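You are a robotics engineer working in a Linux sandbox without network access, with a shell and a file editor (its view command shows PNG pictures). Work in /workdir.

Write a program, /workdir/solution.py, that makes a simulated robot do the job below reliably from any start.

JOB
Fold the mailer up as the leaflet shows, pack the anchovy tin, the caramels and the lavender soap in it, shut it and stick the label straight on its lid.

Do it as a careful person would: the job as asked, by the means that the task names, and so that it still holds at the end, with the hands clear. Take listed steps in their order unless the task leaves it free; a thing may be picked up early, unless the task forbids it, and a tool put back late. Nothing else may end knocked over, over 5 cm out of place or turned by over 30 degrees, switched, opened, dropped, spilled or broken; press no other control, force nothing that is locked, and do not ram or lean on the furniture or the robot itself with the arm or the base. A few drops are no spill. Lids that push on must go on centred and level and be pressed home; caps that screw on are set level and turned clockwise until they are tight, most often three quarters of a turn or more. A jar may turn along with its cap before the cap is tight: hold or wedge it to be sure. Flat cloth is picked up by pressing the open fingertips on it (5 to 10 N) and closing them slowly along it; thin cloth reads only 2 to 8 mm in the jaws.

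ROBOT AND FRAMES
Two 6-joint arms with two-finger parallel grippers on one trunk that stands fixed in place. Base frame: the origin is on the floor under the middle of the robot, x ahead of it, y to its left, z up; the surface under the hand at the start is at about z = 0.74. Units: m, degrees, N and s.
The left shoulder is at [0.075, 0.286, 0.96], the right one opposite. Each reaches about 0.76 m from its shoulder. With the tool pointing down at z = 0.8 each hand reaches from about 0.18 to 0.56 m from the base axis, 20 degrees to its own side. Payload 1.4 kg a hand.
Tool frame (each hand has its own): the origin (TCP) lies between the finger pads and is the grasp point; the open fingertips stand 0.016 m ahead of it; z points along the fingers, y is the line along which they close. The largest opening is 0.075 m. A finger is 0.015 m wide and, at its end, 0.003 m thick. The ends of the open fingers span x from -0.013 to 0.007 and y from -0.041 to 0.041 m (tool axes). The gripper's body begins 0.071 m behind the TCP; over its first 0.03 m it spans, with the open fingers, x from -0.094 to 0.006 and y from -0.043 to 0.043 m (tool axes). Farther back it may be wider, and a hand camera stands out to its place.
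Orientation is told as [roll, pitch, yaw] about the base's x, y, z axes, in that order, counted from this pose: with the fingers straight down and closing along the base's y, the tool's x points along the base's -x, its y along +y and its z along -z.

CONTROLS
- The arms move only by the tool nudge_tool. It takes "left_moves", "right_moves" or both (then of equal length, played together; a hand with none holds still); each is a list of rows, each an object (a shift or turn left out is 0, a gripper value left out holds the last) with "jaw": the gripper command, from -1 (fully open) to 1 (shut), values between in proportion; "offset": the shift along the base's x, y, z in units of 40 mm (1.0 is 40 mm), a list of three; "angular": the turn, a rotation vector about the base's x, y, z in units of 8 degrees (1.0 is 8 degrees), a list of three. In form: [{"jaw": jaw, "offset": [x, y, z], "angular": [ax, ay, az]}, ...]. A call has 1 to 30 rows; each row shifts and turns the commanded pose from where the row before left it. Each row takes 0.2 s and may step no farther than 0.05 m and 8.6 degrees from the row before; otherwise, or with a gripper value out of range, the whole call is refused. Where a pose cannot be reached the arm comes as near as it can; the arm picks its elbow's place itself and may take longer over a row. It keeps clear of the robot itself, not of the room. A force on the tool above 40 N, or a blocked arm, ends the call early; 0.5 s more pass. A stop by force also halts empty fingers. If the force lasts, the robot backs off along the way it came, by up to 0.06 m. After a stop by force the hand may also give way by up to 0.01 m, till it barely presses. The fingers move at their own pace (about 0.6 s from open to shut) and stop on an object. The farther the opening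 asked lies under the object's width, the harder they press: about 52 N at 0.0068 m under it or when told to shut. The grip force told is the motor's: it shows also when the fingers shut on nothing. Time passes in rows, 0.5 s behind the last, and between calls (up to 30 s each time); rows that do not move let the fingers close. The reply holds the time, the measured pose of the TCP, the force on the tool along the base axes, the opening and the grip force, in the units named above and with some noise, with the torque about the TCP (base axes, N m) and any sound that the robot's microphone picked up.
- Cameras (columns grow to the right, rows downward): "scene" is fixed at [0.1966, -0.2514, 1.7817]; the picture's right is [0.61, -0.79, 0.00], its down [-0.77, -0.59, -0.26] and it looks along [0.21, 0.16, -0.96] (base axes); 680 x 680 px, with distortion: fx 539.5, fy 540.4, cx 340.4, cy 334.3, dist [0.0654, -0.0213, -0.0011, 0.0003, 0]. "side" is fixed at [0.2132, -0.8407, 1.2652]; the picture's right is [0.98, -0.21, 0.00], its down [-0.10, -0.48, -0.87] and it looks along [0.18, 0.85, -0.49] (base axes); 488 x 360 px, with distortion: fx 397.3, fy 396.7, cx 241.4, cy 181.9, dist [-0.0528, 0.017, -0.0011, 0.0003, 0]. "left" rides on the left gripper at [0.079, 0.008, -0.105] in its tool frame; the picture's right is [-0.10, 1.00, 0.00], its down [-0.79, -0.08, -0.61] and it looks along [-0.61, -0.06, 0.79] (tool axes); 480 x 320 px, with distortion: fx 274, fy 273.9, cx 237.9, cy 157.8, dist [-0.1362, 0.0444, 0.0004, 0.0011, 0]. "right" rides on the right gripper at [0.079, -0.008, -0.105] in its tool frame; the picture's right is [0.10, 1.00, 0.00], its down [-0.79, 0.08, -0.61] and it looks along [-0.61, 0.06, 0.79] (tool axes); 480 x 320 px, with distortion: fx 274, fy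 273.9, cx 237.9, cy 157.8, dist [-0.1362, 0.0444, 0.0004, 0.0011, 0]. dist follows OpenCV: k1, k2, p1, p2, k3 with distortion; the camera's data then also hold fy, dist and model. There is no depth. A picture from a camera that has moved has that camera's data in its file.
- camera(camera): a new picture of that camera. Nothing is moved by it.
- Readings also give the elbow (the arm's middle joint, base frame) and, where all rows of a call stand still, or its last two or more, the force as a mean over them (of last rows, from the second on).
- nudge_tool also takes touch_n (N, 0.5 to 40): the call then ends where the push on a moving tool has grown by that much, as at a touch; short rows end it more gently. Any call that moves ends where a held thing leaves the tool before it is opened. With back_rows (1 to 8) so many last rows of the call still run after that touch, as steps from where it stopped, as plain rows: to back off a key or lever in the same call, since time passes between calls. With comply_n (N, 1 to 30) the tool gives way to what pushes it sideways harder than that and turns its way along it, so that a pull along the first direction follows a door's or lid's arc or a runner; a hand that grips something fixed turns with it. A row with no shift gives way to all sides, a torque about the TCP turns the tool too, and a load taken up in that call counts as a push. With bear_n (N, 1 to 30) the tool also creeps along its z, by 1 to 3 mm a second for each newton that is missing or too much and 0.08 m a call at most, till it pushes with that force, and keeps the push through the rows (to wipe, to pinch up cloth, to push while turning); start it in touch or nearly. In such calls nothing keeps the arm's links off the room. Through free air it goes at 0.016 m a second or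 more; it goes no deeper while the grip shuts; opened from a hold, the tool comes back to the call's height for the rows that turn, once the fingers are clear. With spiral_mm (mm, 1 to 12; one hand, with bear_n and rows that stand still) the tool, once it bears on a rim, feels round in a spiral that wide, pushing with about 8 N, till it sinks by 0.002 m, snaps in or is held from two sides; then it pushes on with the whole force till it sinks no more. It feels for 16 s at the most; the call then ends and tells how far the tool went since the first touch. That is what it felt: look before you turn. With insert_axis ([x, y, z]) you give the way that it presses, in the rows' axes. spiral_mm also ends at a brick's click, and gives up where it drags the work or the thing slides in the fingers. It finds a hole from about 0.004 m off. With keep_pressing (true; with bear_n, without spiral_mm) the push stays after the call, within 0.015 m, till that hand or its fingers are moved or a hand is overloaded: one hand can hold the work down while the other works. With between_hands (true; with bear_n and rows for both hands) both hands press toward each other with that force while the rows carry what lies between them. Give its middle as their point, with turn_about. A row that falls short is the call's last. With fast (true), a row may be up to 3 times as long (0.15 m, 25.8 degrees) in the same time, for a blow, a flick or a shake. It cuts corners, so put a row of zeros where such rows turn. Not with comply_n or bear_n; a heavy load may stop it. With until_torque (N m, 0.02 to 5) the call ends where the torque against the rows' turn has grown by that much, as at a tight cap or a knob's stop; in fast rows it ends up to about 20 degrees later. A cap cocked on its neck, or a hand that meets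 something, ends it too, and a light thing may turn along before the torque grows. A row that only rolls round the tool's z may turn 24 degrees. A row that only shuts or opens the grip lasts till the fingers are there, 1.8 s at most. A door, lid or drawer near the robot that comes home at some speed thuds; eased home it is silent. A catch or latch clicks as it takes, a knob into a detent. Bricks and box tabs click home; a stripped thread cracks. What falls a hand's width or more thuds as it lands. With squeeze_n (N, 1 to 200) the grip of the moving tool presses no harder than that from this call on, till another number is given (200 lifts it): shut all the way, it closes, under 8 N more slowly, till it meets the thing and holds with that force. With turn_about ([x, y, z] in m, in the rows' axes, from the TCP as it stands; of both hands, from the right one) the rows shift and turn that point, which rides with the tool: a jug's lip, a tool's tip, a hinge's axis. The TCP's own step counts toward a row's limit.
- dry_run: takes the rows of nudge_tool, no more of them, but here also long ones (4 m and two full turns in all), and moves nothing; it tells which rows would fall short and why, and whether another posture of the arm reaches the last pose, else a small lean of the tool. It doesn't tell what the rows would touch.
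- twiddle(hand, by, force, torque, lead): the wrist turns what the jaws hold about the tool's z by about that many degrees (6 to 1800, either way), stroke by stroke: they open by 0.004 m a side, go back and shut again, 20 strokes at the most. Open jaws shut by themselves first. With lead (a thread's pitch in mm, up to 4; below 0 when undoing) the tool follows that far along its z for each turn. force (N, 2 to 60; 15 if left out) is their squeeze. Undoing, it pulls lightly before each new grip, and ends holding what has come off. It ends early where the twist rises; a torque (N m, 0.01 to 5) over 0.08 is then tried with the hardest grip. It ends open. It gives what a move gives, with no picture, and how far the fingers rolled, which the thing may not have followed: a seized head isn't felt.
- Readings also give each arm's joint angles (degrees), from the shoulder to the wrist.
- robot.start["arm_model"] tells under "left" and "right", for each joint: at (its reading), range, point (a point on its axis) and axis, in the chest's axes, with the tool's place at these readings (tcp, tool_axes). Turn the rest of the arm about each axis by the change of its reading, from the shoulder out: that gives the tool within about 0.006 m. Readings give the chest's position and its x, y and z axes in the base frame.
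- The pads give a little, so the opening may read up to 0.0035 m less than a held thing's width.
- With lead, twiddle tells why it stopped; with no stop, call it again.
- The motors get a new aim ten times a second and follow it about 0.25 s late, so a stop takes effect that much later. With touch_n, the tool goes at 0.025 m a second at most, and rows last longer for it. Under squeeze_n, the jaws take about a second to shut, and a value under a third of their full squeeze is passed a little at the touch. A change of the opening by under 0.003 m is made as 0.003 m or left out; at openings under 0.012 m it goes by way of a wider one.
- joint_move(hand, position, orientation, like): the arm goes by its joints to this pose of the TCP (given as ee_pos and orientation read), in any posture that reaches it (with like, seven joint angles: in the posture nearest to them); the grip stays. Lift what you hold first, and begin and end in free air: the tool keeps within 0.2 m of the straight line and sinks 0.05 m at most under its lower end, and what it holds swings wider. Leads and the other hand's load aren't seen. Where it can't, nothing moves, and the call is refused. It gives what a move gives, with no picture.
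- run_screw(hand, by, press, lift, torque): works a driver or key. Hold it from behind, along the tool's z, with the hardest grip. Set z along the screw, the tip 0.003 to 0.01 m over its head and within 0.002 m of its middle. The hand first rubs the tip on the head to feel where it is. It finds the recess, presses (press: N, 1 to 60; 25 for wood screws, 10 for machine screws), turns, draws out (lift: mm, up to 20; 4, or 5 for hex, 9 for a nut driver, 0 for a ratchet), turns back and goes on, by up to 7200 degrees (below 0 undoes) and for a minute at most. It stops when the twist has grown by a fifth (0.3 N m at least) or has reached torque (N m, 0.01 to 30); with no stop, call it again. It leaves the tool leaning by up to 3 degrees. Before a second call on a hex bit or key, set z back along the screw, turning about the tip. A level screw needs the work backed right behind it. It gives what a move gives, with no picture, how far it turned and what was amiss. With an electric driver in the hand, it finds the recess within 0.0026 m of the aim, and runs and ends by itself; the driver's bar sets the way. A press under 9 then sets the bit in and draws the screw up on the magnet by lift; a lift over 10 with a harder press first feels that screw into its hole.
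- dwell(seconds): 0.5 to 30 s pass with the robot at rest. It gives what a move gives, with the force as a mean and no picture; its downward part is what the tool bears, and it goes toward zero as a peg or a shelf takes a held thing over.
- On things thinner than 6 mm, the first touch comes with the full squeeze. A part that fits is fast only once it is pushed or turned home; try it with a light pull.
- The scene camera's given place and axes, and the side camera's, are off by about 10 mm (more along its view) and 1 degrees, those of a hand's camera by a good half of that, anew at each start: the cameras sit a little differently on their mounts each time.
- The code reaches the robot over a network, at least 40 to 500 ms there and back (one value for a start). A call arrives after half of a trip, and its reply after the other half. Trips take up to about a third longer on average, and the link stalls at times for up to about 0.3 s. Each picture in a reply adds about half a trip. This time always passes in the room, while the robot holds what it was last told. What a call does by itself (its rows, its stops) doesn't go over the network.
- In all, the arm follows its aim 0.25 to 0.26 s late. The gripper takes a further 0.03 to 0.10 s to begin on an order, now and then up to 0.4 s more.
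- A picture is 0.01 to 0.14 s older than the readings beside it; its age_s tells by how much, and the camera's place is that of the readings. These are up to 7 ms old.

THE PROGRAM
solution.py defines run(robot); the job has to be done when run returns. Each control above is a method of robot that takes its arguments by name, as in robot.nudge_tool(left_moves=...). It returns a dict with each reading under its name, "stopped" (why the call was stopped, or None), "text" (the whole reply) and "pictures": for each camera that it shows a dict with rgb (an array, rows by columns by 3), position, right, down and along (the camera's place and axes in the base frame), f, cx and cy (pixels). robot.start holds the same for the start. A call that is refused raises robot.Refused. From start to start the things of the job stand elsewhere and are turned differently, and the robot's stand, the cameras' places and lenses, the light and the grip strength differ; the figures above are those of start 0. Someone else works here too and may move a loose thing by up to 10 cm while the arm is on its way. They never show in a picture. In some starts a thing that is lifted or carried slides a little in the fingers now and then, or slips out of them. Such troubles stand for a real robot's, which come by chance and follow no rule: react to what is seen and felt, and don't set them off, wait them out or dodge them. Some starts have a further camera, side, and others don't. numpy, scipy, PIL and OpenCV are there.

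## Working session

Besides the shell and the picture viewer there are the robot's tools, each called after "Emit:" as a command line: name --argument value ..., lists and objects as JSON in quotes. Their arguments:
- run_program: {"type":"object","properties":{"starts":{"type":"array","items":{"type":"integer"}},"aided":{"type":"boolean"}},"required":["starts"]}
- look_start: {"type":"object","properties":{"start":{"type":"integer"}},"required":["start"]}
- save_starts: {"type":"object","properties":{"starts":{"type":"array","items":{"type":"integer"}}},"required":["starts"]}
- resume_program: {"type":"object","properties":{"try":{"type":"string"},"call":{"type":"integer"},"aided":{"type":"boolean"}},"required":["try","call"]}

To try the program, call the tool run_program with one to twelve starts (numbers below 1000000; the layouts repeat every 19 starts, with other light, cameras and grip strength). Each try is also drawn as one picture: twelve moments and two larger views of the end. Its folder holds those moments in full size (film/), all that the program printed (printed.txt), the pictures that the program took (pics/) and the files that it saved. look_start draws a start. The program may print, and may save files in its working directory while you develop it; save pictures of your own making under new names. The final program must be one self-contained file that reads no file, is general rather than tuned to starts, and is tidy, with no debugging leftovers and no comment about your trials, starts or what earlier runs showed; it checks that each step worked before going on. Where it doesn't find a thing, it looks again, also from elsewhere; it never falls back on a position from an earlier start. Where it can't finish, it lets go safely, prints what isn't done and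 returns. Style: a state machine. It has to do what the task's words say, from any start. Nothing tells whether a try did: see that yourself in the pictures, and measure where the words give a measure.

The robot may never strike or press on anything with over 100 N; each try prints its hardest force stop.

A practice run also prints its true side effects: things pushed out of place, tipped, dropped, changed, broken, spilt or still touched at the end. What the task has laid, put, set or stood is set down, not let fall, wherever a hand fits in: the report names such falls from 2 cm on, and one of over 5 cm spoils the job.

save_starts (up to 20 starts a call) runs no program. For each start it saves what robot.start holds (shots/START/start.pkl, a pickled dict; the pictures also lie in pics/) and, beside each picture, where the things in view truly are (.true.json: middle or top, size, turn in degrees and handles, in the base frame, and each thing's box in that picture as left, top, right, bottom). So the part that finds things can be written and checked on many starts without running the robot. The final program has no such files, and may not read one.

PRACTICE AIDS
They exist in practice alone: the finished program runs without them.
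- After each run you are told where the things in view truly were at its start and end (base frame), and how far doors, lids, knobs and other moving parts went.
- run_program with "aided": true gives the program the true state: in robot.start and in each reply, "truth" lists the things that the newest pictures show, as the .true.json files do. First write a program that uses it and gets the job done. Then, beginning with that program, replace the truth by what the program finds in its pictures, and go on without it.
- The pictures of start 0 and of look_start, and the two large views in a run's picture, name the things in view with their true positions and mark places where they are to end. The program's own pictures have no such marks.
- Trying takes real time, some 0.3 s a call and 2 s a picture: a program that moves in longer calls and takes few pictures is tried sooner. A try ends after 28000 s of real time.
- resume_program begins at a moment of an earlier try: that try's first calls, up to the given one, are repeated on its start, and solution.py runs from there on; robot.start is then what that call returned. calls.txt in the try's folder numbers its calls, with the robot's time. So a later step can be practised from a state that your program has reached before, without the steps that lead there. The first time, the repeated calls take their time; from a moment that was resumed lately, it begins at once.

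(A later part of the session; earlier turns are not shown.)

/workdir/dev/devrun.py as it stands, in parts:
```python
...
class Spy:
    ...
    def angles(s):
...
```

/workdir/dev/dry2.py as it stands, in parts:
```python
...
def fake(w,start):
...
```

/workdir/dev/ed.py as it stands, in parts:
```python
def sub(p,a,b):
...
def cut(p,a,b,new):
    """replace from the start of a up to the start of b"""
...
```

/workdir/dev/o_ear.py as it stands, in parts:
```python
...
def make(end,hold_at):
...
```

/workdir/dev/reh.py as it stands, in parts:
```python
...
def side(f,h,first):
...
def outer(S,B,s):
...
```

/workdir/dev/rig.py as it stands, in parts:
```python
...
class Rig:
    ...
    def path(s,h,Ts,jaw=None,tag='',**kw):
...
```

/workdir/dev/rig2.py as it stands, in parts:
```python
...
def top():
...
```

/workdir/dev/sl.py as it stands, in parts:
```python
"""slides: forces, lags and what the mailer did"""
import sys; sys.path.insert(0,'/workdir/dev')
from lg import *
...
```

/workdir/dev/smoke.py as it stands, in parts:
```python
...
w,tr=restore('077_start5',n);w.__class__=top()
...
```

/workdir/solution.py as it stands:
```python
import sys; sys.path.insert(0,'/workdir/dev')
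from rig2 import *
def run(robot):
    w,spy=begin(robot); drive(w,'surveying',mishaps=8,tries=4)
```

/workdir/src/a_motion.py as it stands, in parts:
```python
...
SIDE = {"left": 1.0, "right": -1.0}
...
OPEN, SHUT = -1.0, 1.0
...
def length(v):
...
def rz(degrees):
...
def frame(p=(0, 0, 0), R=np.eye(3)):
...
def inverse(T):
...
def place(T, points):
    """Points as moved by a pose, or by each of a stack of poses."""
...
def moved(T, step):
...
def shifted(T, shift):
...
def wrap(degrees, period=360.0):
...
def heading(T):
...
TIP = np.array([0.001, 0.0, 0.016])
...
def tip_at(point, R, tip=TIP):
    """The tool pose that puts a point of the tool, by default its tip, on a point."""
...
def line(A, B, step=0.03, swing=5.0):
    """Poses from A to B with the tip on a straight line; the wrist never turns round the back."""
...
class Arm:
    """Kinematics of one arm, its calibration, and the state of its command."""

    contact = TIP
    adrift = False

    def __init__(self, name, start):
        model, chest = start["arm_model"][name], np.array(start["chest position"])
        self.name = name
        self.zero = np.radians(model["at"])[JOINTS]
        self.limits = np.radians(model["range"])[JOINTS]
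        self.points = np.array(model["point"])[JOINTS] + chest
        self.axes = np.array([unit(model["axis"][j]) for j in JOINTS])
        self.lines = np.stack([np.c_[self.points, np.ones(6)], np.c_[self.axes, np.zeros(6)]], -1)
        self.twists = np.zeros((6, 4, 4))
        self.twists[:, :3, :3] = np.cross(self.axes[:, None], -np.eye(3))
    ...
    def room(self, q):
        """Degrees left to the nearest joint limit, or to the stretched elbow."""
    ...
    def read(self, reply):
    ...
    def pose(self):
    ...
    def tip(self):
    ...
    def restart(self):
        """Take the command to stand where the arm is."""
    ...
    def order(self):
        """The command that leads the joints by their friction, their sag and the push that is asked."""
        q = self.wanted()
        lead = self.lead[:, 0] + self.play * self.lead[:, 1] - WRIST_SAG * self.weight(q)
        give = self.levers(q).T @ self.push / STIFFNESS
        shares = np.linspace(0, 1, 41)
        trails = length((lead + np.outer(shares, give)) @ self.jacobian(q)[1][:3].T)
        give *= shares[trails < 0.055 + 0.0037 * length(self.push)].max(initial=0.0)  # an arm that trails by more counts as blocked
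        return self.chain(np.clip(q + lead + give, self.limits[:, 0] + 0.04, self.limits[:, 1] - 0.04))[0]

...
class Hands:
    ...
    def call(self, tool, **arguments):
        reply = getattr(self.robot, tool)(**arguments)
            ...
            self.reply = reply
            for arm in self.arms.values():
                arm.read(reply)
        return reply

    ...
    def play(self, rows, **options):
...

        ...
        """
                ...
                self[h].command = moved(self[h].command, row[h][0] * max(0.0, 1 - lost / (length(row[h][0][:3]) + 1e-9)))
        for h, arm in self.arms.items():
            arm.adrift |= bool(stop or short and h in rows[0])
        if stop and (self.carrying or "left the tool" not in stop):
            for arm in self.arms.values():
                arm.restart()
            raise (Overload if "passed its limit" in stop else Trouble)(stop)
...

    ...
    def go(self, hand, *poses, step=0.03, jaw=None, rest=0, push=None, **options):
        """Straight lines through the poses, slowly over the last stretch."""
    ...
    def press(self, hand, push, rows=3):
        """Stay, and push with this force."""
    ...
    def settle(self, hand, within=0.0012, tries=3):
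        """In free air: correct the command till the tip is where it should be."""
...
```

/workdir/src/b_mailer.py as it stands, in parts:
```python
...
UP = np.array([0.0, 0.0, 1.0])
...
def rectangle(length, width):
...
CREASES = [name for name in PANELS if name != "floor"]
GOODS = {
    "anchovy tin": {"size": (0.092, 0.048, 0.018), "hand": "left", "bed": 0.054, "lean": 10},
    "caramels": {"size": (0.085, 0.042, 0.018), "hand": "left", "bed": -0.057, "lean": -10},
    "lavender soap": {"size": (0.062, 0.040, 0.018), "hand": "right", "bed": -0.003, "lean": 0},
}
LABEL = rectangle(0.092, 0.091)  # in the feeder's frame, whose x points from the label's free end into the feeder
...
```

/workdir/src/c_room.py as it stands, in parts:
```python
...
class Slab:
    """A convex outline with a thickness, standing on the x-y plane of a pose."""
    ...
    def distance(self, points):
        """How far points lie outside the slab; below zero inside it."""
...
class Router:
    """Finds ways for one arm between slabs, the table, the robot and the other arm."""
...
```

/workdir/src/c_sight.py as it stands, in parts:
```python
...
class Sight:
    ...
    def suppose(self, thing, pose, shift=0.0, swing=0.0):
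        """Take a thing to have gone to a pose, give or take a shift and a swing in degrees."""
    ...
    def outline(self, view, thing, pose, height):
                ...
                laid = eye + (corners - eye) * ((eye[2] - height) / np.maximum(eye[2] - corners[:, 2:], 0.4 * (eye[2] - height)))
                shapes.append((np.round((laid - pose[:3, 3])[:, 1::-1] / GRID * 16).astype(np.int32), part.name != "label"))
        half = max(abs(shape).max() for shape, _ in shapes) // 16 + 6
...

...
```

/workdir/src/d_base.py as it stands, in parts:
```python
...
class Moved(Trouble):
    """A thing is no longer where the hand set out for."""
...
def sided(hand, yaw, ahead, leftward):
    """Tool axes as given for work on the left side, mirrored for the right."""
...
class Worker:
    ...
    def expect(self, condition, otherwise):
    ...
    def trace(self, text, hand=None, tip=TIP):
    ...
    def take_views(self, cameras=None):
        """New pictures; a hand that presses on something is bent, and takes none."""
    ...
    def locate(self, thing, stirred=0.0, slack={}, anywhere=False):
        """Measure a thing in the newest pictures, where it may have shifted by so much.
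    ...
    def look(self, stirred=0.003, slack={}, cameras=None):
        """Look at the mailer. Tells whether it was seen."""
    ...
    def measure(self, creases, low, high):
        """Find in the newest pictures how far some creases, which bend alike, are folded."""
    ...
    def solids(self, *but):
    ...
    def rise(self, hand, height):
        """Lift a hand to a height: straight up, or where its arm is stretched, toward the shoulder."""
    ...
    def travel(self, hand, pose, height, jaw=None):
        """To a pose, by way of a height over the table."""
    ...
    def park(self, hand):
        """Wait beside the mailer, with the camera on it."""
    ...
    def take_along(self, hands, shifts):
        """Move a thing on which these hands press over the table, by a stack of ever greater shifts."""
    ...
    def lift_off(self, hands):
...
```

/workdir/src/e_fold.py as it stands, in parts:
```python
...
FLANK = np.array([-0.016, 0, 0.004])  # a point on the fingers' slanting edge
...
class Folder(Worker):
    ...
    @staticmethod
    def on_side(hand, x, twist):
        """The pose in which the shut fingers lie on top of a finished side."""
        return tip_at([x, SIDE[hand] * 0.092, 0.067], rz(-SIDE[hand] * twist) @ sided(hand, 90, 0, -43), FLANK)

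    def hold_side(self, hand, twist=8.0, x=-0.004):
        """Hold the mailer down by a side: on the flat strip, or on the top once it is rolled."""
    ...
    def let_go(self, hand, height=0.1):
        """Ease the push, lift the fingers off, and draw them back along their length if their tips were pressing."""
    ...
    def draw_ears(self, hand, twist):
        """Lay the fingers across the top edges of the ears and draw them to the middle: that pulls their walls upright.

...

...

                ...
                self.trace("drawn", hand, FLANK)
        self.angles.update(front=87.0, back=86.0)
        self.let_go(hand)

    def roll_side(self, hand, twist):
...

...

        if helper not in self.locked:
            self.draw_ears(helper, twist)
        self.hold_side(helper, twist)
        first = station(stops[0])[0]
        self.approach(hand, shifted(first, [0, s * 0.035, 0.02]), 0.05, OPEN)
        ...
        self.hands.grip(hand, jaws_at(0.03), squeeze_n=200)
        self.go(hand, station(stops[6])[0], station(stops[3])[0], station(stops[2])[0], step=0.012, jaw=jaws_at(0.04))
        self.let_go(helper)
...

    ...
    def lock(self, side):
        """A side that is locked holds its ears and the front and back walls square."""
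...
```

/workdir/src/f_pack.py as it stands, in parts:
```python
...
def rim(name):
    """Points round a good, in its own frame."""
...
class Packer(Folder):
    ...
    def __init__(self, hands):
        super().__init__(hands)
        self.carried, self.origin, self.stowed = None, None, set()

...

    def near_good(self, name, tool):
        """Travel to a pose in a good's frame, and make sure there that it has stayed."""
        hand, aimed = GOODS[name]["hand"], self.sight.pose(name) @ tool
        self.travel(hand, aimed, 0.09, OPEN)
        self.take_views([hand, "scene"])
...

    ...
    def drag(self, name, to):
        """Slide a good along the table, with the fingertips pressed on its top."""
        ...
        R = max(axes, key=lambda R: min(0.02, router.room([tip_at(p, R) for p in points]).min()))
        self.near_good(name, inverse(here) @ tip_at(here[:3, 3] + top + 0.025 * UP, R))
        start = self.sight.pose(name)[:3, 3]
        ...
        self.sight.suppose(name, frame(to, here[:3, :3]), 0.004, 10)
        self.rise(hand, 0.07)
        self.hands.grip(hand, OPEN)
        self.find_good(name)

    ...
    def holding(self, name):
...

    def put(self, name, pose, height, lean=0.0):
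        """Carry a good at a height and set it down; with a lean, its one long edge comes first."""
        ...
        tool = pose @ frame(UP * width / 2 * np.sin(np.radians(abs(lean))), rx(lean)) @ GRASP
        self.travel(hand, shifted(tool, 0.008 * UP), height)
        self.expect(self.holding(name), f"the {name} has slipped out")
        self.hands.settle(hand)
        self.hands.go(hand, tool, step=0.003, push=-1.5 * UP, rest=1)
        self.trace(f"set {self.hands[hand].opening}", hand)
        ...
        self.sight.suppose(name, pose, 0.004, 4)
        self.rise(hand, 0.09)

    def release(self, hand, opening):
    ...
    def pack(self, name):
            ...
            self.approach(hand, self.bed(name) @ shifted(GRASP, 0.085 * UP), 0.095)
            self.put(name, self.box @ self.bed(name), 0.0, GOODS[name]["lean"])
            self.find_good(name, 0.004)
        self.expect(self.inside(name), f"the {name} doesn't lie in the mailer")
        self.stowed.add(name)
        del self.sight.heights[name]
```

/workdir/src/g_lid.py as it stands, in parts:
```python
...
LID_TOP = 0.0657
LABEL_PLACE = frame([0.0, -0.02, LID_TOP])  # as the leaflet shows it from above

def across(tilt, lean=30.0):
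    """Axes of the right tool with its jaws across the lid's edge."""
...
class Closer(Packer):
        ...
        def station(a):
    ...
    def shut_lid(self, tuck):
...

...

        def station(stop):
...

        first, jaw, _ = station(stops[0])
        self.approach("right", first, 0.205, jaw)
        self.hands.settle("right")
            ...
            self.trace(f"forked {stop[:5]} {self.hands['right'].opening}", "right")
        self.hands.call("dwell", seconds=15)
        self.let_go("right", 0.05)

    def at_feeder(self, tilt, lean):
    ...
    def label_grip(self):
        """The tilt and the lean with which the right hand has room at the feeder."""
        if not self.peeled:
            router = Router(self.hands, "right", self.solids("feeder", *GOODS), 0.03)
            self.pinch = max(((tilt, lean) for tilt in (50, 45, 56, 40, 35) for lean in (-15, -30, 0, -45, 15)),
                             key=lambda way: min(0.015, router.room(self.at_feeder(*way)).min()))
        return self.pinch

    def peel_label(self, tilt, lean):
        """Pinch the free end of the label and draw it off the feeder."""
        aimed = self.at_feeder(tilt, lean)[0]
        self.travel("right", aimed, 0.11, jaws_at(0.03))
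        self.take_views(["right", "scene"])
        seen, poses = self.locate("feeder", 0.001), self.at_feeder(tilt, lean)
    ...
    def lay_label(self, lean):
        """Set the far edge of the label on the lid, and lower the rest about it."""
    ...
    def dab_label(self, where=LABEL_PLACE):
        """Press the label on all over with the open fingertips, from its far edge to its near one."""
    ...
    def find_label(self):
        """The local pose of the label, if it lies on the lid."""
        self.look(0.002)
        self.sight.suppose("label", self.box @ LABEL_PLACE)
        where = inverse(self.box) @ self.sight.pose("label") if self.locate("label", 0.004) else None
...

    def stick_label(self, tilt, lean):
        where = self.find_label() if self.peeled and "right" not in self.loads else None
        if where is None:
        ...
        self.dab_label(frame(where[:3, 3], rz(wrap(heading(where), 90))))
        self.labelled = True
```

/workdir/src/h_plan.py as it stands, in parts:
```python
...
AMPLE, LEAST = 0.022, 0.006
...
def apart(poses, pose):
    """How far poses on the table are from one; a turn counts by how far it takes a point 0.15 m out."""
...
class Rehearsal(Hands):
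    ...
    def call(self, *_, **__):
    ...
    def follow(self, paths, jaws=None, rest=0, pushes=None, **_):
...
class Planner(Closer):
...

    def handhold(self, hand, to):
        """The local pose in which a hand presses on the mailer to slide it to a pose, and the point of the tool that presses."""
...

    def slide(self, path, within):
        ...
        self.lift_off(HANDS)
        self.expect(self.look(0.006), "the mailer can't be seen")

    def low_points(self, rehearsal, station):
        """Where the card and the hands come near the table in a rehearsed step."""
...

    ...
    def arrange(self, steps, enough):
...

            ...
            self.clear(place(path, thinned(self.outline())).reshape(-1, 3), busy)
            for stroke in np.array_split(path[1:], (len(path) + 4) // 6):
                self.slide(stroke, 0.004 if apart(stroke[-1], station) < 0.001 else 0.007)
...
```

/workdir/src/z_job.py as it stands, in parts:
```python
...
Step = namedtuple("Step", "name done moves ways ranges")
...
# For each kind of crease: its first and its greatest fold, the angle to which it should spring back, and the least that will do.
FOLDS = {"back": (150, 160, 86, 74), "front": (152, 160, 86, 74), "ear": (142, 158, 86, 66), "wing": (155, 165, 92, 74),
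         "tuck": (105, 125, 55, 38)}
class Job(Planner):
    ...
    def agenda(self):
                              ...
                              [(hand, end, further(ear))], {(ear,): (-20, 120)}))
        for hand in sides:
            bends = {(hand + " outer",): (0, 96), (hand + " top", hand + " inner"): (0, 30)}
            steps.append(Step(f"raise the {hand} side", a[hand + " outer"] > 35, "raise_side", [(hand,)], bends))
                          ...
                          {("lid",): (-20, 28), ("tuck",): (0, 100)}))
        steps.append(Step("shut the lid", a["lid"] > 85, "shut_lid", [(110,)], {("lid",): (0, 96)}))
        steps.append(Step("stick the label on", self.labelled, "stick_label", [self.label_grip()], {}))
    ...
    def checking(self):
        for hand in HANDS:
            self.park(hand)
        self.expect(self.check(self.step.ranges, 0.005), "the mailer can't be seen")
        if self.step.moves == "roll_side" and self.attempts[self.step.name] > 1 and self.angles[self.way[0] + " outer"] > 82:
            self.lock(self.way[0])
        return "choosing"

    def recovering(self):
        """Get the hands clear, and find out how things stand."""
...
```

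```bash
cd /workdir; cp -r src /tmp/src_095; cat dev/ed.py; cat > /tmp/e1.py <<'EOF'
import sys; sys.path.insert(0,'/workdir/dev')
from ed import *
# --- lead cap
sub('a_motion.py','''    adrift = False

    def __init__(self, name, start):''','''    adrift = False
    leash = 0.049  # an arm that trails its command by much more than this, and its give under the push, counts as blocked

    def __init__(self, name, start):''')
sub('a_motion.py','''trails < 0.055 + 0.0037 * length(self.push)].max(initial=0.0)  # an arm that trails by more counts as blocked''','''trails < self.leash + 0.0037 * length(self.push)].max(initial=0.0)''')
sub('a_motion.py','''            for arm in self.arms.values():
                arm.restart()
            raise''','''            for h, arm in self.arms.items():
                if f"({h} hand): the arm was blocked" in stop and length(arm.push) > 5:
                    arm.leash = max(arm.leash - 0.005, 0.03)
                arm.restart()
            raise''')
# --- label search
sub('c_sight.py','''part.name != "label"))''','''(thing, part.name) != ("feeder", "label")))''')
# --- walls
sub('z_job.py','''FOLDS = {"back": (150, 160, 86, 74), "front": (152, 160, 86, 74),''','''FOLDS = {"back": (156, 162, 90, 74), "front": (158, 164, 90, 74),''')
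sub('e_fold.py','''self.angles.update(front=87.0, back=86.0)
        self.let_go(hand)''','''self.angles.update(front=89.0, back=88.0)''')
sub('e_fold.py','''        if helper not in self.locked:
            self.draw_ears(helper, twist)
        self.hold_side(helper, twist)
''','''        if self.angles[hand + " top"] + self.angles[hand + " inner"] > 70:
            stops[1:5] = [[150, 82, 195, 36, 0, 0, -8, 24], [118, 94, 166, 42, 0, 0, -8, 24], [88, 94, 136, 42, -0.5, 0, -8, 24],
                          [62, 94, 107, 42, -1.5, 0, -8, 24], [72, 78, 106, 42, -3, -4, -8, 24]]
        (self.hold_side if helper in self.locked else self.draw_ears)(helper, twist)
''')
sub('e_fold.py','''station(stops[6])[0], station(stops[3])[0], station(stops[2])[0], step''','''*[station(stops[k])[0] for k in (-3, 3, 2)], step''')
sub('e_fold.py','''    def on_side(hand, x, twist):
        """The pose in which the shut fingers lie on top of a finished side."""
        return tip_at([x, SIDE[hand] * 0.092, 0.067], rz(-SIDE[hand] * twist) @ sided(hand, 90, 0, -43), FLANK)''','''    def on_side(hand, x, twist, lean=43):
        """The pose in which the shut fingers lie on top of a finished side."""
        return tip_at([x, SIDE[hand] * 0.092, 0.067], rz(-SIDE[hand] * twist) @ sided(hand, 90, 0, -lean), FLANK)''')
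# --- goods
sub('b_mailer.py','''GOODS = {
    "anchovy tin": {"size": (0.092, 0.048, 0.018), "hand": "left", "bed": 0.054, "lean": 10},
    "caramels": {"size": (0.085, 0.042, 0.018), "hand": "left", "bed": -0.057, "lean": -10},
    "lavender soap": {"size": (0.062, 0.040, 0.018), "hand": "right", "bed": -0.003, "lean": 0},
}''','''# Each good is lowered a little aside of its bed, clear of the one before, and leans away from the nearest side wall.
GOODS = {
    "anchovy tin": {"size": (0.092, 0.048, 0.018), "hand": "left", "bed": 0.049, "aside": 0.0, "lean": 10},
    "caramels": {"size": (0.085, 0.042, 0.018), "hand": "left", "bed": -0.004, "aside": -0.009, "lean": 0},
    "lavender soap": {"size": (0.062, 0.040, 0.018), "hand": "right", "bed": -0.053, "aside": -0.006, "lean": -10},
}''')
sub('f_pack.py','''self.carried, self.origin, self.stowed = None, None, set()''','''self.carried, self.origin, self.stowed, self.huddled = None, None, {}, False''')
sub('f_pack.py','''    def near_good(self, name, tool):''','''    def near_good(self, name, tool, jaw=OPEN):''')
sub('f_pack.py','''self.travel(hand, aimed, 0.09, OPEN)''','''self.travel(hand, aimed, 0.09, jaw)''')
sub('f_pack.py','''top + 0.025 * UP, R))''','''top + 0.025 * UP, R), SHUT if name in self.stowed else OPEN)''')
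sub('f_pack.py','''        self.rise(hand, 0.07)
''','''        self.rise(hand, 0.09)
''')
sub('f_pack.py','''    def put(self, name, pose, height, lean=0.0):''','''    def put(self, name, pose, height, lean=0.0, aside=0.0):''')
sub('f_pack.py','''        self.travel(hand, shifted(tool, 0.008 * UP), height)
        self.expect(self.holding(name), f"the {name} has slipped out")
        self.hands.settle(hand)
''','''        self.travel(hand, shifted(tool, aside * pose[:3, 1] + 0.026 * UP), height)
        self.expect(self.holding(name), f"the {name} has slipped out")
        self.hands.settle(hand, 0.002, 2)
        self.hands.go(hand, shifted(tool, aside * pose[:3, 1] + 0.008 * UP), shifted(tool, 0.005 * UP), step=0.004)
''')
sub('f_pack.py','''0.0, GOODS[name]["lean"])''','''0.0, GOODS[name]["lean"], GOODS[name]["aside"])''')
sub('f_pack.py','''        self.stowed.add(name)
        del self.sight.heights[name]
''','''        self.stow(name)

    def stow(self, name):
        self.stowed[name] = inverse(self.box) @ self.sight.pose(name)
        del self.sight.heights[name]

    def huddle(self):
        """Draw the goods off the sides and the front, where the wings and the tuck flap have to go down."""
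        for name, local in self.stowed.items():
            self.sight.suppose(name, self.box @ local)
        try:
            for name in [*GOODS, *GOODS]:
                self.take_views()
                seen = self.locate(name, 0.005)
                edges = place(inverse(self.box) @ self.sight.pose(name), rim(name))[:, :2]
                low, high = edges.min(0), edges.max(0)
                if seen and (low[0] < -0.051 or max(-low[1], high[1]) > 0.079):
                    shift = np.maximum([-0.046, -0.073] - low, 0) + np.minimum([0.06, 0.073] - high, 0)
                    self.drag(name, self.sight.pose(name)[:3, 3] + self.box[:3, :2] @ shift)
                    self.park(GOODS[name]["hand"])
        finally:
            for name in GOODS:
                self.stow(name)
        self.huddled = True
''')
sub('z_job.py','''        for hand in sides:
            wing = hand + " wing"''','''        steps.append(Step("draw the goods off the walls", self.huddled, "huddle", [()], {}))
        for hand in sides:
            wing = hand + " wing"''')
sub('h_plan.py','''    def stick_label(self, tilt, lean):''','''    def huddle(self):
        self.pack([*GOODS][-1])

    def stick_label(self, tilt, lean):''')
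# --- lid
sub('g_lid.py','''        first, jaw, _ = station(stops[0])
''','''        if self.angles["lid"] > 70:
            stops[:-2] = [[60, *stops[-2][1:5], 0, 0]]
        elif self.angles["lid"] > 20:
            stops = [[max(stop[0], self.angles["lid"]), *stop[1:]] for stop in stops]
        first, jaw, _ = station(stops[0])
''')
sub('g_lid.py','''        self.hands.call("dwell", seconds=15)
        self.let_go("right", 0.05)
''','''        for force in (7, 13, 19):
            self.press("right", -force * UP, 4)
            proud = self.hands["right"].tip[2] - place(self.hands["right"].goal, TIP)[2]
            self.trace(f"pressed {force}", "right")
            if proud < 0.006:
                self.hands.call("dwell", seconds=15)
                self.square |= {"lid", "tuck", "left wing", "right wing"}
                self.angles.update({"lid": 91.2, "tuck": 88.0, "left wing": 92.0, "right wing": 92.0})
                break
        self.let_go("right", 0.05)
''')
sub('z_job.py','''Step("shut the lid", a["lid"] > 85,''','''Step("shut the lid", "lid" in self.square,''')
sub('g_lid.py','''        self.look(0.002)
        self.sight.suppose("label", self.box @ LABEL_PLACE)''','''        self.look(0.006)
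        self.sight.suppose("label", self.box @ shifted(LABEL_PLACE, 0.001 * UP))''')
cut('g_lid.py','''        where = self.find_label() if self.peeled''','''        self.labelled = True''','''        if not self.peeled:
            self.peel_label(tilt, lean)
        where = None if "right" in self.loads else self.find_label()
        if where is None:
            self.lay_label(lean)
            self.go("right", LABEL_PLACE @ tip_at([-0.06, 0, 0.06], across(30, lean)), rest=1, free=True)
            where = self.find_label()
        self.dab_label(LABEL_PLACE if where is None else frame([*where[:2, 3], LID_TOP], rz(wrap(heading(where), 90))))
        self.park("right")
        self.expect(self.find_label() is not None, "the label isn't on the lid")
''')
EOF
python3 /tmp/e1.py; sed -n '/def stick_label/,$p' src/g_lid.py
```

```text
def sub(p,a,b):
    p='/workdir/src/'+p;s=open(p).read();assert s.count(a)==1,(p,s.count(a),a);open(p,'w').write(s.replace(a,b))
def cut(p,a,b,new):
    """replace from the start of a up to the start of b"""
    p='/workdir/src/'+p;s=open(p).read();assert s.count(a)==1,(p,s.count(a),a);i=s.index(a);j=s.index(b,i+1) if b else len(s);open(p,'w').write(s[:i]+new+s[j:])
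    def stick_label(self, tilt, lean):
        if not self.peeled:
            self.peel_label(tilt, lean)
        where = None if "right" in self.loads else self.find_label()
        if where is None:
            self.lay_label(lean)
            self.go("right", LABEL_PLACE @ tip_at([-0.06, 0, 0.06], across(30, lean)), rest=1, free=True)
            where = self.find_label()
        self.dab_label(LABEL_PLACE if where is None else frame([*where[:2, 3], LID_TOP], rz(wrap(heading(where), 90))))
        self.park("right")
        self.expect(self.find_label() is not None, "the label isn't on the lid")
        self.labelled = True
```

```bash
cd /workdir; cat > /tmp/e2.py <<'EOF'
import sys; sys.path.insert(0,'/workdir/dev')
from ed import *
sub('g_lid.py','''LABEL_PLACE = frame''','''SHUT_LID = {"lid": 91.2, "tuck": 88.0, "left wing": 92.0, "right wing": 92.0}
LABEL_PLACE = frame''')
sub('g_lid.py','''                self.square |= {"lid", "tuck", "left wing", "right wing"}
                self.angles.update({"lid": 91.2, "tuck": 88.0, "left wing": 92.0, "right wing": 92.0})
                break
        self.let_go("right", 0.05)
''','''                self.square |= set(SHUT_LID)
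                self.angles.update(SHUT_LID)
                break
        self.let_go("right", 0.05)

    def check_lid(self):
        """The pictures don't tell a shut lid from one that is nearly shut, but they do show one that has sprung open."""
        self.measure(("lid",), 0, 96)
        if self.angles["lid"] < 70:
            self.square -= set(SHUT_LID)
        else:
            self.angles.update(SHUT_LID)
''')
sub('z_job.py','''            self.lock(self.way[0])
''','''            self.lock(self.way[0])
        if self.step.moves == "shut_lid" and "lid" in self.square:
            self.check_lid()
''')
cut('h_plan.py','''    def handhold(self, hand, to):''','''    def low_points(''','''    def room_after(self, hand, shift, poses):
        """The room that a hand has at these poses after a shift that both hands make."""
        router = Router(self.hands, hand, self.solids(*GOODS), 0.0)
        router.other = place(shift, router.other)
        return router.room(shift @ poses)

    def spots(self, hand, to):
        """Local spots, the best first, on which fingertips can press to slide the mailer to a pose."""
        s = SIDE[hand]
        if self.stowed:
            return [[-0.005, s * 0.06, LID_TOP]] * ("lid" in self.square)
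        if max(self.angles["front"], self.angles["back"]) > 25:
            return [[-0.005, s * (0.14 if self.angles[hand + " outer"] < 15 else 0.035), CARD]]
        middle, swing = place(self.box, [0.03, 0, CARD]), wrap(heading(to) - heading(self.box))
        nearer = [0.38, 0.0, middle[2]] - (middle + place(to, [0.03, 0, CARD])) / 2
        between = inverse(self.box) @ frame(middle + nearer * min(1, 0.045 / length(nearer)), rz(-swing / 2))
        blank = [Slab(np.eye(4), outline, CARD) for *_, outline in PANELS.values()]

        def firm(spot):
            off_card = np.min([slab.distance(spot + np.c_[rectangle(0.02, 0.02), [0] * 4]) for slab in blank], 0).max()
            return off_card < 0.002 and all(place(T, spot) @ normal > offset + 0.02 for normal, offset in self.edges for T in (self.box, to))

        *far, near = place(between, np.outer([0.145, 0.125, 0.105, 0.08], s * LEFT))
        return [*filter(firm, far), near]

    def handhold(self, hand, to):
        """The local pose in which a hand presses on the mailer to slide it to a pose, and the point of the tool that presses."""
        holds = [(self.on_side(hand, -0.005, twist, lean), FLANK, 0.008) for lean in (43, 32, 22) for twist in (14, 28, 0, 42, -14)
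                 if hand in self.locked and "lid" not in self.square]
        holds += [(tip_at(spot, sided(hand, yaw, ahead, leftward)), TIP, 0.003 if holds else 0.015) for spot in self.spots(hand, to)
                  for leftward in (-25, -38, -15) for ahead in (10, 25, -5) for yaw in (0, 30, -30, -60, 60, -90)]
        poses, points, enough = zip(*holds)
        rooms = self.router(hand, SHUT).room(self.box @ frame(0.012 * UP) @ poses), self.room_after(hand, to @ inverse(self.box), self.box @ poses)
        best = np.min([*rooms, enough], 0).argmax()
        self.trace(f"hold {hand[0]} {best} of {len(holds)} {poses[best][:3, 3] * 1e3} room {rooms[0][best] * 1e3:.0f} {rooms[1][best] * 1e3:.0f}")
        return poses[best], points[best]

    def slide(self, path):
        """Press on the mailer with both hands and take it along some poses.

        Fingertips slip on it, so go on till it is seen to be at the last, as far as the arms have room.
        """
        holds, start, end = {}, self.box, path[-1]
        for hand in sorted(HANDS, key=lambda h: -SIDE[h] * self.hands[h].tip[1]):
            pose, self.hands[hand].contact = holds[hand] = self.handhold(hand, end)
            self.travel(hand, start @ shifted(pose, 0.015 * UP), 0.05 + pose[2, 3], SHUT)
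        self.look(cameras=["scene", *HANDS])
        if apart(start, self.box) > 0.012:
            raise Moved("the mailer has moved")
        self.follow({h: line(shifted(pose, 0.015 * UP), pose, 0.005) for h, (pose, _) in holds.items()}, pushes=dict.fromkeys(HANDS, -4 * UP), rest=2)
        left = np.inf
        for _ in range(4):
            shifts = np.array([moved(A, gap(B, A) * k) for A, B in zip([self.box, *path], path) for k in (0.33, 0.67, 1)]) @ inverse(self.box)
            rooms = np.array([min(self.room_after(h, shift, self.hands[h].goal[None])[0] for h in HANDS) for shift in shifts])
            shifts = shifts[np.logical_and.accumulate(rooms > min(rooms[0] - 0.004, 0.002) if left == np.inf else rooms > 0.002)]
            if len(shifts) < 2:
                break
            self.take_along(HANDS, shifts)
            self.sight.suppose("mailer", moved(self.box, gap(shifts[-1] @ self.box, self.box) * 0.8))
            if not self.look(0.012, cameras=[c for c in self.sight.cameras if c not in HANDS]) or not 0.0035 < apart(self.box, end) < left - 0.001:
                break
            path, left = [moved(self.box, gap(end, self.box) / 2), end], apart(self.box, end)
        self.lift_off(HANDS)
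        self.expect(self.look(0.006), "the mailer can't be seen")

''')
cut('h_plan.py','''            for stroke in np.array_split(path[1:]''','''            for hand in HANDS:
                self.park(hand)''','''            for _ in range(len(path) // 2 + 2):
                path = path[apart(path[:-1], self.box).argmin():]
                self.slide(np.array_split(path[1:], (len(path) + 4) // 6)[0])
                if apart(station, self.box) < (0.012 if rooms().max() > LEAST + 0.004 else 0.004):
                    break
''')
EOF
python3 /tmp/e2.py; cat dev/smoke.py | head -40; cat dev/dry2.py | head -70; cat dev/all19.sh
```

```text
"""Rehearse every step from an early snapshot: catches slips of the pen"""
import sys;sys.path.insert(0,'/workdir/dev')
from rig2 import *
n=min(int(f.split('_')[-1][:-4]) for f in glob.glob('/workdir/runs/077_start5/ctx_*.pkl'))
w,tr=restore('077_start5',n);w.__class__=top()
w.hands.robot=types.SimpleNamespace(start={"pictures":{}},n=0)
for k,v in top()(w.hands).__dict__.items(): w.__dict__.setdefault(k,v)
steps=w.agenda()
for s,ways in zip(steps,w.rehearsals(steps)): print(s.name,[round(w.margins(x,on_table(.385,0,0)[None])[0]*1e3) for x in ways],end='; ')
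print()
"""Dry run: a perfect fake robot, no pictures; finds logic and routing errors."""
from rig2 import *
class Fake:
    class Refused(Exception): pass
    def __init__(s,w,start): s.w=w;s.start=start;s.n=0;s.t=0
    def __getattr__(s,name):
        def f(**kw):
            s.n+=1;return {'stopped':None,'text':''}
        return f
def fake(w,start):
    hs=w.hands;hs.robot=Fake(w,start)
    def send(commands,jaws=None,free=False,**o):
        hs.robot.n+=1
        for h,c in commands.items():
            a=hs[h];a.q=a.goal_q.copy();a.play*=0;a.command=c[-1]
            j=(jaws or {}).get(h)
            if j is not None: a.opening=(1-np.atleast_1d(j)[-1])*0.0375
        hs.heard='click'
    hs.send=send;w.look=lambda *a,**k:True;w.check=lambda *a,**k:True;w.take_views=lambda *a,**k:None;w.locate=lambda *a,**k:True;w.holding=lambda n:True;w.find_label=lambda:LABEL_PLACE;w.fit=lambda *a:(0,0,[])
def why(r,T):
    q=r.arm.posture(T[None]);b=balls_at(r.arm,q,r.opening)[0];o={'joint':(r.arm.room(q-r.arm.errors[:6])[0]-2.5)*0.003,'robot':(off_robot(r.arm,b)-RADII).min()-0.008,'other':between(b,RADII,r.other,RADII)-0.008}
    for i,s in enumerate(r.slabs): o[f'slab{i}']=(s.distance(b)-RADII).min()
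    print('why',{k:round(v*1e3) for k,v in o.items() if v<0.03},np.degrees(q))
_route=Router.route
def route(self,goal,margin=0.02):
    try: return _route(self,goal,margin)
    except Trouble: why(self,self.arm.goal);why(self,goal);raise
Router.route=route
def layout(s):
    w=pickle.load(open('/workdir/dev/w19.pkl','rb'))[s];st=pickle.load(open(f'/workdir/shots/{s}/start.pkl','rb'));w.hands.robot=Fake(w,st)
    for k,v in Job(w.hands).__dict__.items(): w.__dict__.setdefault(k,v)
    fake(w,st);w.trace=lambda *a,**k:None
    for h in sorted(HANDS, key=lambda h: -SIDE[h] * w.hands[h].tip[1]): w.stand_aside(h)
    return w
if __name__=='__main__':
  for s in map(int,sys.argv[1:]):
    w=layout(s);t0=time.time();state='choosing';print(f'L{s}',w.box[:2,3]*1e3,round(heading(w.box)),end=': ')
    def tr(t,*a,**k):
        k=t.split()[0]
        if k=='rooms': w.rm=max(float(x) for x in t[7:-1].split())
        if k=='==' and 'label' in t: print(w.way,end='')
        if k=='==': print(w.step.moves.split('_')[-1][0]+('%.0f'%w.rm if w.rm<15 else ''),end=' ')
        if k=='to': print('<%s>'%t[3:],end=' ')
        if k=='clearing': print('clr-'+t[9],end=' ')
        if k=='dragged': print('drag',end=' ')
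    w.trace=tr
    try:
        while state!='finishing': state=getattr(w,state)()
    except Trouble as e: print('TROUBLE',e,[f.name for f in traceback.extract_tb(e.__traceback__)][2:-3],end=' ')
    print('%d calls %.0fs'%(w.hands.robot.n,time.time()-t0),flush=True)
export OMP_NUM_THREADS=1 OPENBLAS_NUM_THREADS=1; cd /workdir/dev; (python dry2.py 0 1 2 3 4 5 6 7 8 9 > /tmp/a.txt 2>&1 &  python dry2.py 10 11 12 13 14 15 16 17 18 > /tmp/b.txt 2>&1; wait); cat /tmp/a.txt /tmp/b.txt
```

```bash
cd /workdir; sed -n 47,80p dev/rig2.py; cat dev/res.sh
```

```text
def top():
    return getattr(S,'Job',Worker)
def begin(robot,run=None,n=0):
    spy=Spy(robot,n);spy.views={};spy.looks=open('looks.pkl','wb');pickle.dump(('start',robot.start),spy.looks);sys.stdout=open('trace.txt','w',buffering=1)
    if run is None: w=top()(Hands(spy))
    else:
        w,tr=restore(run,n);w.__class__=top();w.hands.robot=spy;spy.truth={**tr,**spy.truth};w.views=[]
        if 'rolled' in w.__dict__: w.square=set();w.locked=set();[w.lock(h) for h in w.__dict__.pop('rolled')]
        for k,v in top()(w.hands).__dict__.items(): w.__dict__.setdefault(k,v)
    return w,spy
def keep(w):
    v=w.views;w.views=[];st=w.__dict__.pop('step',None);snap((w,w.hands.robot.truth),w.hands);w.views=v;w.step=st
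def drive(w,state='choosing',until=None,most=99,mishaps=3,tries=3):
    """Run the state machine; stop before a step whose name holds `until`."""
    spy=w.hands.robot;n=0;n0=spy.n;t0=time.time()
    try:
        while state:
            if state=='choosing' and spy.n>n0: keep(w)
            if state=='recovering' and w.mishaps>=mishaps or state=='arranging' and w.attempts[w.step.name]>tries: break
            if state=='arranging':
                n+=1
                if n>most or until and until in w.step.name: break
            if hasattr(w,'advance'): state=w.advance(state)
            else: state=getattr(w,state)()
    except Exception: traceback.print_exc(file=sys.stdout)
    finally: print('END',state,spy.n,'%.0fs'%(time.time()-t0),time.strftime('%H:%M'),spy.angles(),'|',spy.box());finish(spy)
_init=Trouble.__init__
def _ti(s,*a): _init(s,*a);print('  !!',*a,[f.name for f in traceback.extract_stack()][-6:-1])
Trouble.__init__=_ti
def finish(spy):
    import resource
    print('cpu %.0fs mem %dMB'%(time.process_time(),resource.getrusage(0).ru_maxrss/1024));sys.stdout.flush();sys.stdout=sys.__stdout__
#!/bin/bash
# res.sh RUN_start CALL "drive args"
cat > /workdir/solution.py <<EOT
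import sys; sys.path.insert(0,'/workdir/dev')
from rig2 import *
def run(robot):
    w,spy=begin(robot,'$1',$2); drive(w,$3)
EOT
cat /workdir/solution.py
```

```bash
cd /workdir; python3 - <<'EOF'
p='dev/rig2.py';s=open(p).read()
s=s.replace("""        for k,v in top()(w.hands).__dict__.items(): w.__dict__.setdefault(k,v)
    return""","""        for k,v in top()(w.hands).__dict__.items(): w.__dict__.setdefault(k,v)
        if isinstance(w.stowed,set): w.stowed={n:w.bed(n) for n in w.stowed}
    return""");open(p,'w').write(s)
p='dev/dry2.py';s=open(p).read()
s=s.replace("""    fake(w,st);w.trace""","""    w.stowed={}
    fake(w,st);w.trace""").replace("""        if k=='dragged'""","""        if k=='hold':
            r=min(map(int,t.split()[-2:]))
            print(t.split()[1]+t.split()[2]+('(%d)'%r if r<6 else ''),end=' ')
        if k=='dragged'""").replace("w.find_label=lambda:LABEL_PLACE;","w.find_label=lambda:LABEL_PLACE if w.dry_laid else None;w.dry_laid=False;lay=w.lay_label;w.lay_label=lambda l:(lay(l),setattr(w,'dry_laid',True));w.check_lid=lambda:0;")
open(p,'w').write(s)
EOF
cd dev; python3 smoke.py; time python3 dry2.py 13 3 7
```

```text
crease the front and back walls [8, 8]; raise the back wall [51, 33]; stand the back wall up [56, 42]; stand the front wall up [36, 28]; fold the right front ear in [34]; fold the left front ear in [31]; fold the right back ear in [33]; fold the left back ear in [39]; raise the right side [40]; roll the right side in [41, 41]; raise the left side [62]; roll the left side in [42, 42]; pack the anchovy tin [60]; pack the caramels [60]; pack the lavender soap [62]; draw the goods off the walls [62]; fold the right wing in [44]; fold the left wing in [54]; crease the tuck flap [28]; shut the lid [15]; stick the label on [27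]; 
L13 [409.5  95.7] 126: <[380. 110.] 36 in 19> l3 r36 l2 r36 l0 r0 w b <[390. -20.] -4 in 17> clr-l drag l13 r0 l0 r0 l0 r0 b f e e e e s s s s p p p h w w t l (50, -15)l 714 calls 51s
L3 [393.  -42.7] 148: <[390.  40.] 44 in 21> clr-a drag clr-c drag r1 l17 r0 l3 l2 r0 l0 r0 w <[385.  10.] 0 in 10> l13 r3 l0 r0 b b f e e e e s s s s p p p drag h w w t l (50, -15)l 732 calls 46s
L7 [387.6  73.1] -3: <[380. 130.] -28 in 6> r2 l0 w <[375. 190.] 0 in 8> clr-a drag l0 r1 l0 r0 b b f e e e9 <[370. 170.] 4 in 3> l1 r1 e s s s <[390. 100.] 4 in 5> l45 r0 s14 p p drag p drag h w w <[385.  10.] -8 in 7> l2 r5(3) l2 r5(3) t l <[390. -20.] 12 in 5> l36 r36 (50, -45)l 767 calls 58s
real	2m35.300s
user	4m36.742s
sys	0m3.434s
```

```bash
cd /workdir; dev/res.sh 095_start6 577 "most=1"
```

```text
import sys; sys.path.insert(0,'/workdir/dev')
from rig2 import *
def run(robot):
    w,spy=begin(robot,'095_start6',577); drive(w,most=1)
```

Emit:
resume_program --try "095_start6" --call 577 --aided true

```text
start 6: the program ran to its end; ended at 1003 s after 69 calls; force stops 0; side effects: none; picture: runs/096_start6/film.png
truly, at the start (base frame, m): mailer middle [0.464, 0.114, 0.741], turned -84.0 degrees; anchovy tin middle [0.453, 0.552, 0.749], turned -162.0 degrees; mailer inside top [0.468, 0.114, 0.743], turned -84.0 degrees; caramels middle [0.615, 0.441, 0.749], turned 95.0 degrees; lavender soap middle [0.48, -0.251, 0.749], turned 53.0 degrees; label middle [0.619, -0.147, 0.815], turned -84.0 degrees; mailer left inner wall middle [0.444, 0.312, 0.741], turned to 0.0 degrees (shut 90.0, open 0.0); mailer left wall top middle [0.447, 0.278, 0.741], turned to 0.0 degrees (shut 90.0, open 0.0); mailer right inner wall middle [0.484, -0.085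, 0.741], turned to 0.0 degrees (shut 90.0, open 0.0); mailer left front ear middle [0.363, 0.225, 0.741], turned to -0.0 degrees (shut 90.0, open 0.0)
truly, at the end (base frame, m): mailer middle [0.389, -0.023, 0.741], turned -88.0 degrees; anchovy tin middle [0.453, 0.552, 0.749], turned -162.0 degrees; mailer inside top [0.393, -0.023, 0.743], turned -88.0 degrees; caramels middle [0.616, 0.438, 0.749], turned 95.0 degrees; lavender soap middle [0.554, -0.431, 0.749], turned 53.0 degrees; label middle [0.619, -0.147, 0.815], turned -84.0 degrees; mailer right wall top middle [0.393, -0.16, 0.794], turned to 41.7 degrees (shut 90.0, open 0.0); mailer left inner wall middle [0.383, 0.176, 0.743], turned to -0.0 degrees (shut 90.0, open 0.0); mailer right inner wall middle [0.392, -0.13, 0.808], turned to 67.9 degrees (shut 90.0, open 0.0); mailer left wall top middle [0.384, 0.142, 0.742], turned to 0.5 degrees (shut 90.0, open 0.0); mailer left lid wing middle [0.458, 0.09, 0.862], turned to -1.4 degrees (shut 90.0, open 0.0); mailer left front ear middle [0.351, 0.075, 0.773], turned to 81.4 degrees (shut 90.0, open 0.0); mailer right lid wing middle [0.465, -0.131, 0.862], turned to -1.5 degrees (shut 90.0, open 0.0); mailer right front ear middle [0.356, -0.121, 0.773], turned to 83.6 degrees (shut 90.0, open 0.0); mailer right outer wall middle [0.392, -0.141, 0.766], turned to 51.5 degrees (shut 90.0, open 0.0); mailer left outer wall middle [0.385, 0.107, 0.742], turned to 0.5 degrees (shut 90.0, open 0.0)
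truly, parts that move: mailer left inner wall turns from 90 (shut) to 0 (open) degrees: 0 at the start, 0 to 0 on the way, -0 at the end; mailer left wall top turns from 90 (shut) to 0 (open) degrees: 0 at the start, 0 to 0.5 on the way, 0.5 at the end; mailer right inner wall turns from 90 (shut) to 0 (open) degrees: 0 at the start, 0 to 114.7 on the way, 67.9 at the end; mailer left front ear turns from 90 (shut) to 0 (open) degrees: -0 at the start, -21.3 to 140.6 on the way, 81.4 at the end; mailer right wall top turns from 90 (shut) to 0 (open) degrees: 0 at the start, -0.2 to 76.2 on the way, 41.7 at the end; mailer left outer wall turns from 90 (shut) to 0 (open) degrees: -0 at the start, -0 to 3 on the way, 0.5 at the end; mailer right front ear turns from 90 (shut) to 0 (open) degrees: -0 at the start, -21.3 to 140.6 on the way, 83.6 at the end; mailer left back ear turns from 90 (shut) to 0 (open) degrees: 0 at the start, -17 to 143.6 on the way, 82.9 at the end
```

```bash
cd /workdir; grep -v -E 'locate|room |scan' runs/096_start6/trace.txt | cut -c1-150 | head -42; python3 dev/lk3.py 096
```

```text
  [577] rooms [22. 22.]
  [577] == roll the right side in ('right', 8)
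  [582] SEE mailer  388 -23 y-0.7 err 1 -1 -0.7 F=80(80) B=77(75) LFE=86(83) LBE=85(85) LW=3(4) RFE=84 RBE=81 RO=38 RT=14 RI=15(24) 0.2s
  [585] drawn l [-35.4  99.5  58.3] miss [6.4 1.5 0.7] felt [ 1.2 -0.  -9.2]
  [590] drawn l [  2.3 100.2  57. ] miss [-1.3  0.8  1. ] felt [ -0.7   0.8 -17.6]
  [591] drawn l [  2.8 100.8  55.5] miss [-1.8  0.2  1.5] felt [ -0.9   0.1 -18.6]
  [595] SEE mailer  387 -23 y-0.4 err 1 -1 -0.4 F=88(88) B=91(92) RT=13(4) RI=14(24) 0.1s
  [597] rolled [150, 76, 189, 37] 0.0554 r [  -8.3 -167.3   57.7] miss [ 0.3 -2.2 -1.2] felt [ 0.1 -0.   0.3]
  [598] rolled [122, 85, 161, 46] 0.0554 r [  -8.  -138.2   67.2] miss [ 0.  -3.3 -1.7] felt [-0.5 -0.3  0.4]
  [599] rolled [92, 85, 131, 46] 0.0554 r [  -9.4 -109.6   66. ] miss [ 1.4 -1.9 -0.5] felt [ 0.2  1.5 -0.9]
  [600] rolled [85, 76, 118, 44] 0.0452 r [ -9.4 -97.7  59.9] miss [ 1.4 -3.8  0.1] felt [-0.7  0.6 -4.5]
  [601] rolled [81, 66, 108, 42] 0.0359 r [-11.4 -89.6  46.8] miss [ 3.4 -4.9  7.2] felt [-2.5 -2.9 -1.5]
  [602] rolled [77, 55, 103, 38] 0.0304 r [-16.5 -86.8  37.2] miss [ 8.5 -3.2  9.3] felt [-2.1 -2.7 -0.9]
  [603] rolled [74, 43, 103, 34] 0.0304 r [-16.4 -84.5  31.7] miss [10.4 -4.   6.8] felt [-0.2 -1.5 -1.7]
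  [604] rolled [75, 31, 103, 30] 0.0277 r [ -8.5 -86.   21.7] miss [12.5 -3.   8.8] felt [ 1.2 -1.2 -1.2]
  [606] pinched 0.0086 r [-29.8 -94.2  76.6] miss [1.8 0.2 4.4] felt [-1.4 -0.9  3.1]
  [608] pinched 0.009 r [-29.4 -91.2  78.4] miss [ 1.4 -2.8  1.6] felt [-1.6 -1.9  4.6]
  [609] pressed 10 0.0094 [-7.8 -5.9 14.6] r [-29.7 -90.5  74.7] miss [ 1.7 -3.5  0.3] felt [-0.4 -0.7 -8.2]
  [610] pressed 17 0.0097 [-8.2 -5.8 21.7] r [-30.1 -90.2  73.6] miss [ 2.1 -3.8  1.4] felt [  0.4   0.1 -17.3]
  [611] pressed 24 0.0097 [-9.7 -5.6 26.6] r [-31.  -90.5  71.1] miss [ 3.  -3.5  3.9] felt [  0.7   0.9 -25.5]
  [613] pressed 14 0.0164 [-4.3 -1.8 15.6] r [-28.6 -88.5  71.9] miss [ 0.6 -5.5  1.1] felt [  2.3   0.1 -19. ]
  [614] pressed 20 0.0164 [-3.8 -2.1 20.3] r [-29.5 -88.1  71.3] miss [ 1.5 -5.9  1.7] felt [  2.7   0.5 -25.4]
  [615] pressed 26 0.0168 [-4.6 -4.  26.7] r [-31.2 -88.2  68.3] miss [ 3.2 -5.8  4.7] felt [  3.7   1.1 -32.7]
  [616] pressed 31 0.0168 [-4.4 -3.7 31.3] r [-32.1 -89.1  67. ] miss [ 4.1 -4.9  6. ] felt [  3.8   1.7 -37.4]
  [617] pressed 35 0.0168 [-4.1 -3.9 33.5] r [-33.4 -89.7  66.1] miss [ 5.4 -4.3  6.9] felt [  4.    2.1 -41.6]
  [620] pinched 0.0086 r [-27.5 -93.9  78.2] miss [-0.5 -0.1  2.8] felt [-0.9 -0.3  1.5]
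  [622] pinched 0.009 r [-28.  -90.9  80.1] miss [-0.  -3.1 -0.1] felt [-1.5 -1.7  2.9]
  [623] pressed 10 0.0094 [-7.4 -6.2 16.1] r [-28.5 -90.4  76.7] miss [ 0.5 -3.6 -1.7] felt [ -0.1  -0.4 -10.1]
  [624] pressed 17 0.0097 [-5.8 -4.7 20.8] r [-29.2 -89.8  75.3] miss [ 1.2 -4.2 -0.3] felt [  1.2   0.4 -20.5]
  [625] pressed 24 0.0097 [-8.9 -5.4 26.9] r [-30.7 -90.6  71.6] miss [ 2.7 -3.4  3.4] felt [  1.1   1.1 -27.5]
  [627] pressed 14 0.0175 [-4.1 -3.4 17.7] r [-29.2 -87.3  71.7] miss [ 1.2 -6.7  1.3] felt [  2.3  -0.3 -17.8]
  [628] pressed 20 0.0175 [-5.1 -2.5 22.1] r [-29.4 -87.4  71.2] miss [ 1.4 -6.6  1.8] felt [  2.1   0.2 -23.1]
  [629] pressed 26 0.0175 [-3.9 -2.7 27.7] r [-31.2 -87.8  68.1] miss [ 3.2 -6.2  4.9] felt [  2.3   0.7 -29. ]
  [630] pressed 31 0.0175 [-3.5 -3.3 30.6] r [-32.7 -89.2  66.8] miss [ 4.7 -4.8  6.2] felt [  2.4   1.3 -33.7]
  [631] pressed 35 0.0175 [-5.4 -3.8 35.1] r [-34.2 -90.   65.7] miss [ 6.2 -4.   7.3] felt [  2.7   1.7 -37.9]
  [646] SEE mailer  390 -23 y1.4 err 1 0 -0.6 F=86(86) B=85 LW=-0(-1) RO=53(52) RT=43(42) RI=67(68) 0.3s
  [646] SEE mailer  390 -23 y1.4 err 1 0 -0.6 0.2s
--- snapshot at call 646
END arranging 646 200s 17:10 BW=84? FW=86 LBE=83? LFE=81 RBE=82? RFE=84 RIW=68 ROW=52 RWT=42 | 389 -23 741 y2 t0
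cpu 5s mem 129MB
/096_start6 R r150:4/24[88,92] r92:9/34[88,92] r85:19/51[88,92] r81:60/61[88,91] r77:74/68[88,91] r75:76/83[88,91] p:69/111[88,91] p:69/111[88,91] p10:69/111[88,91] p24:70/110[88,91] p14:69/109[88,91] p26:70/109[88,91] p:65/115[88,91]
```

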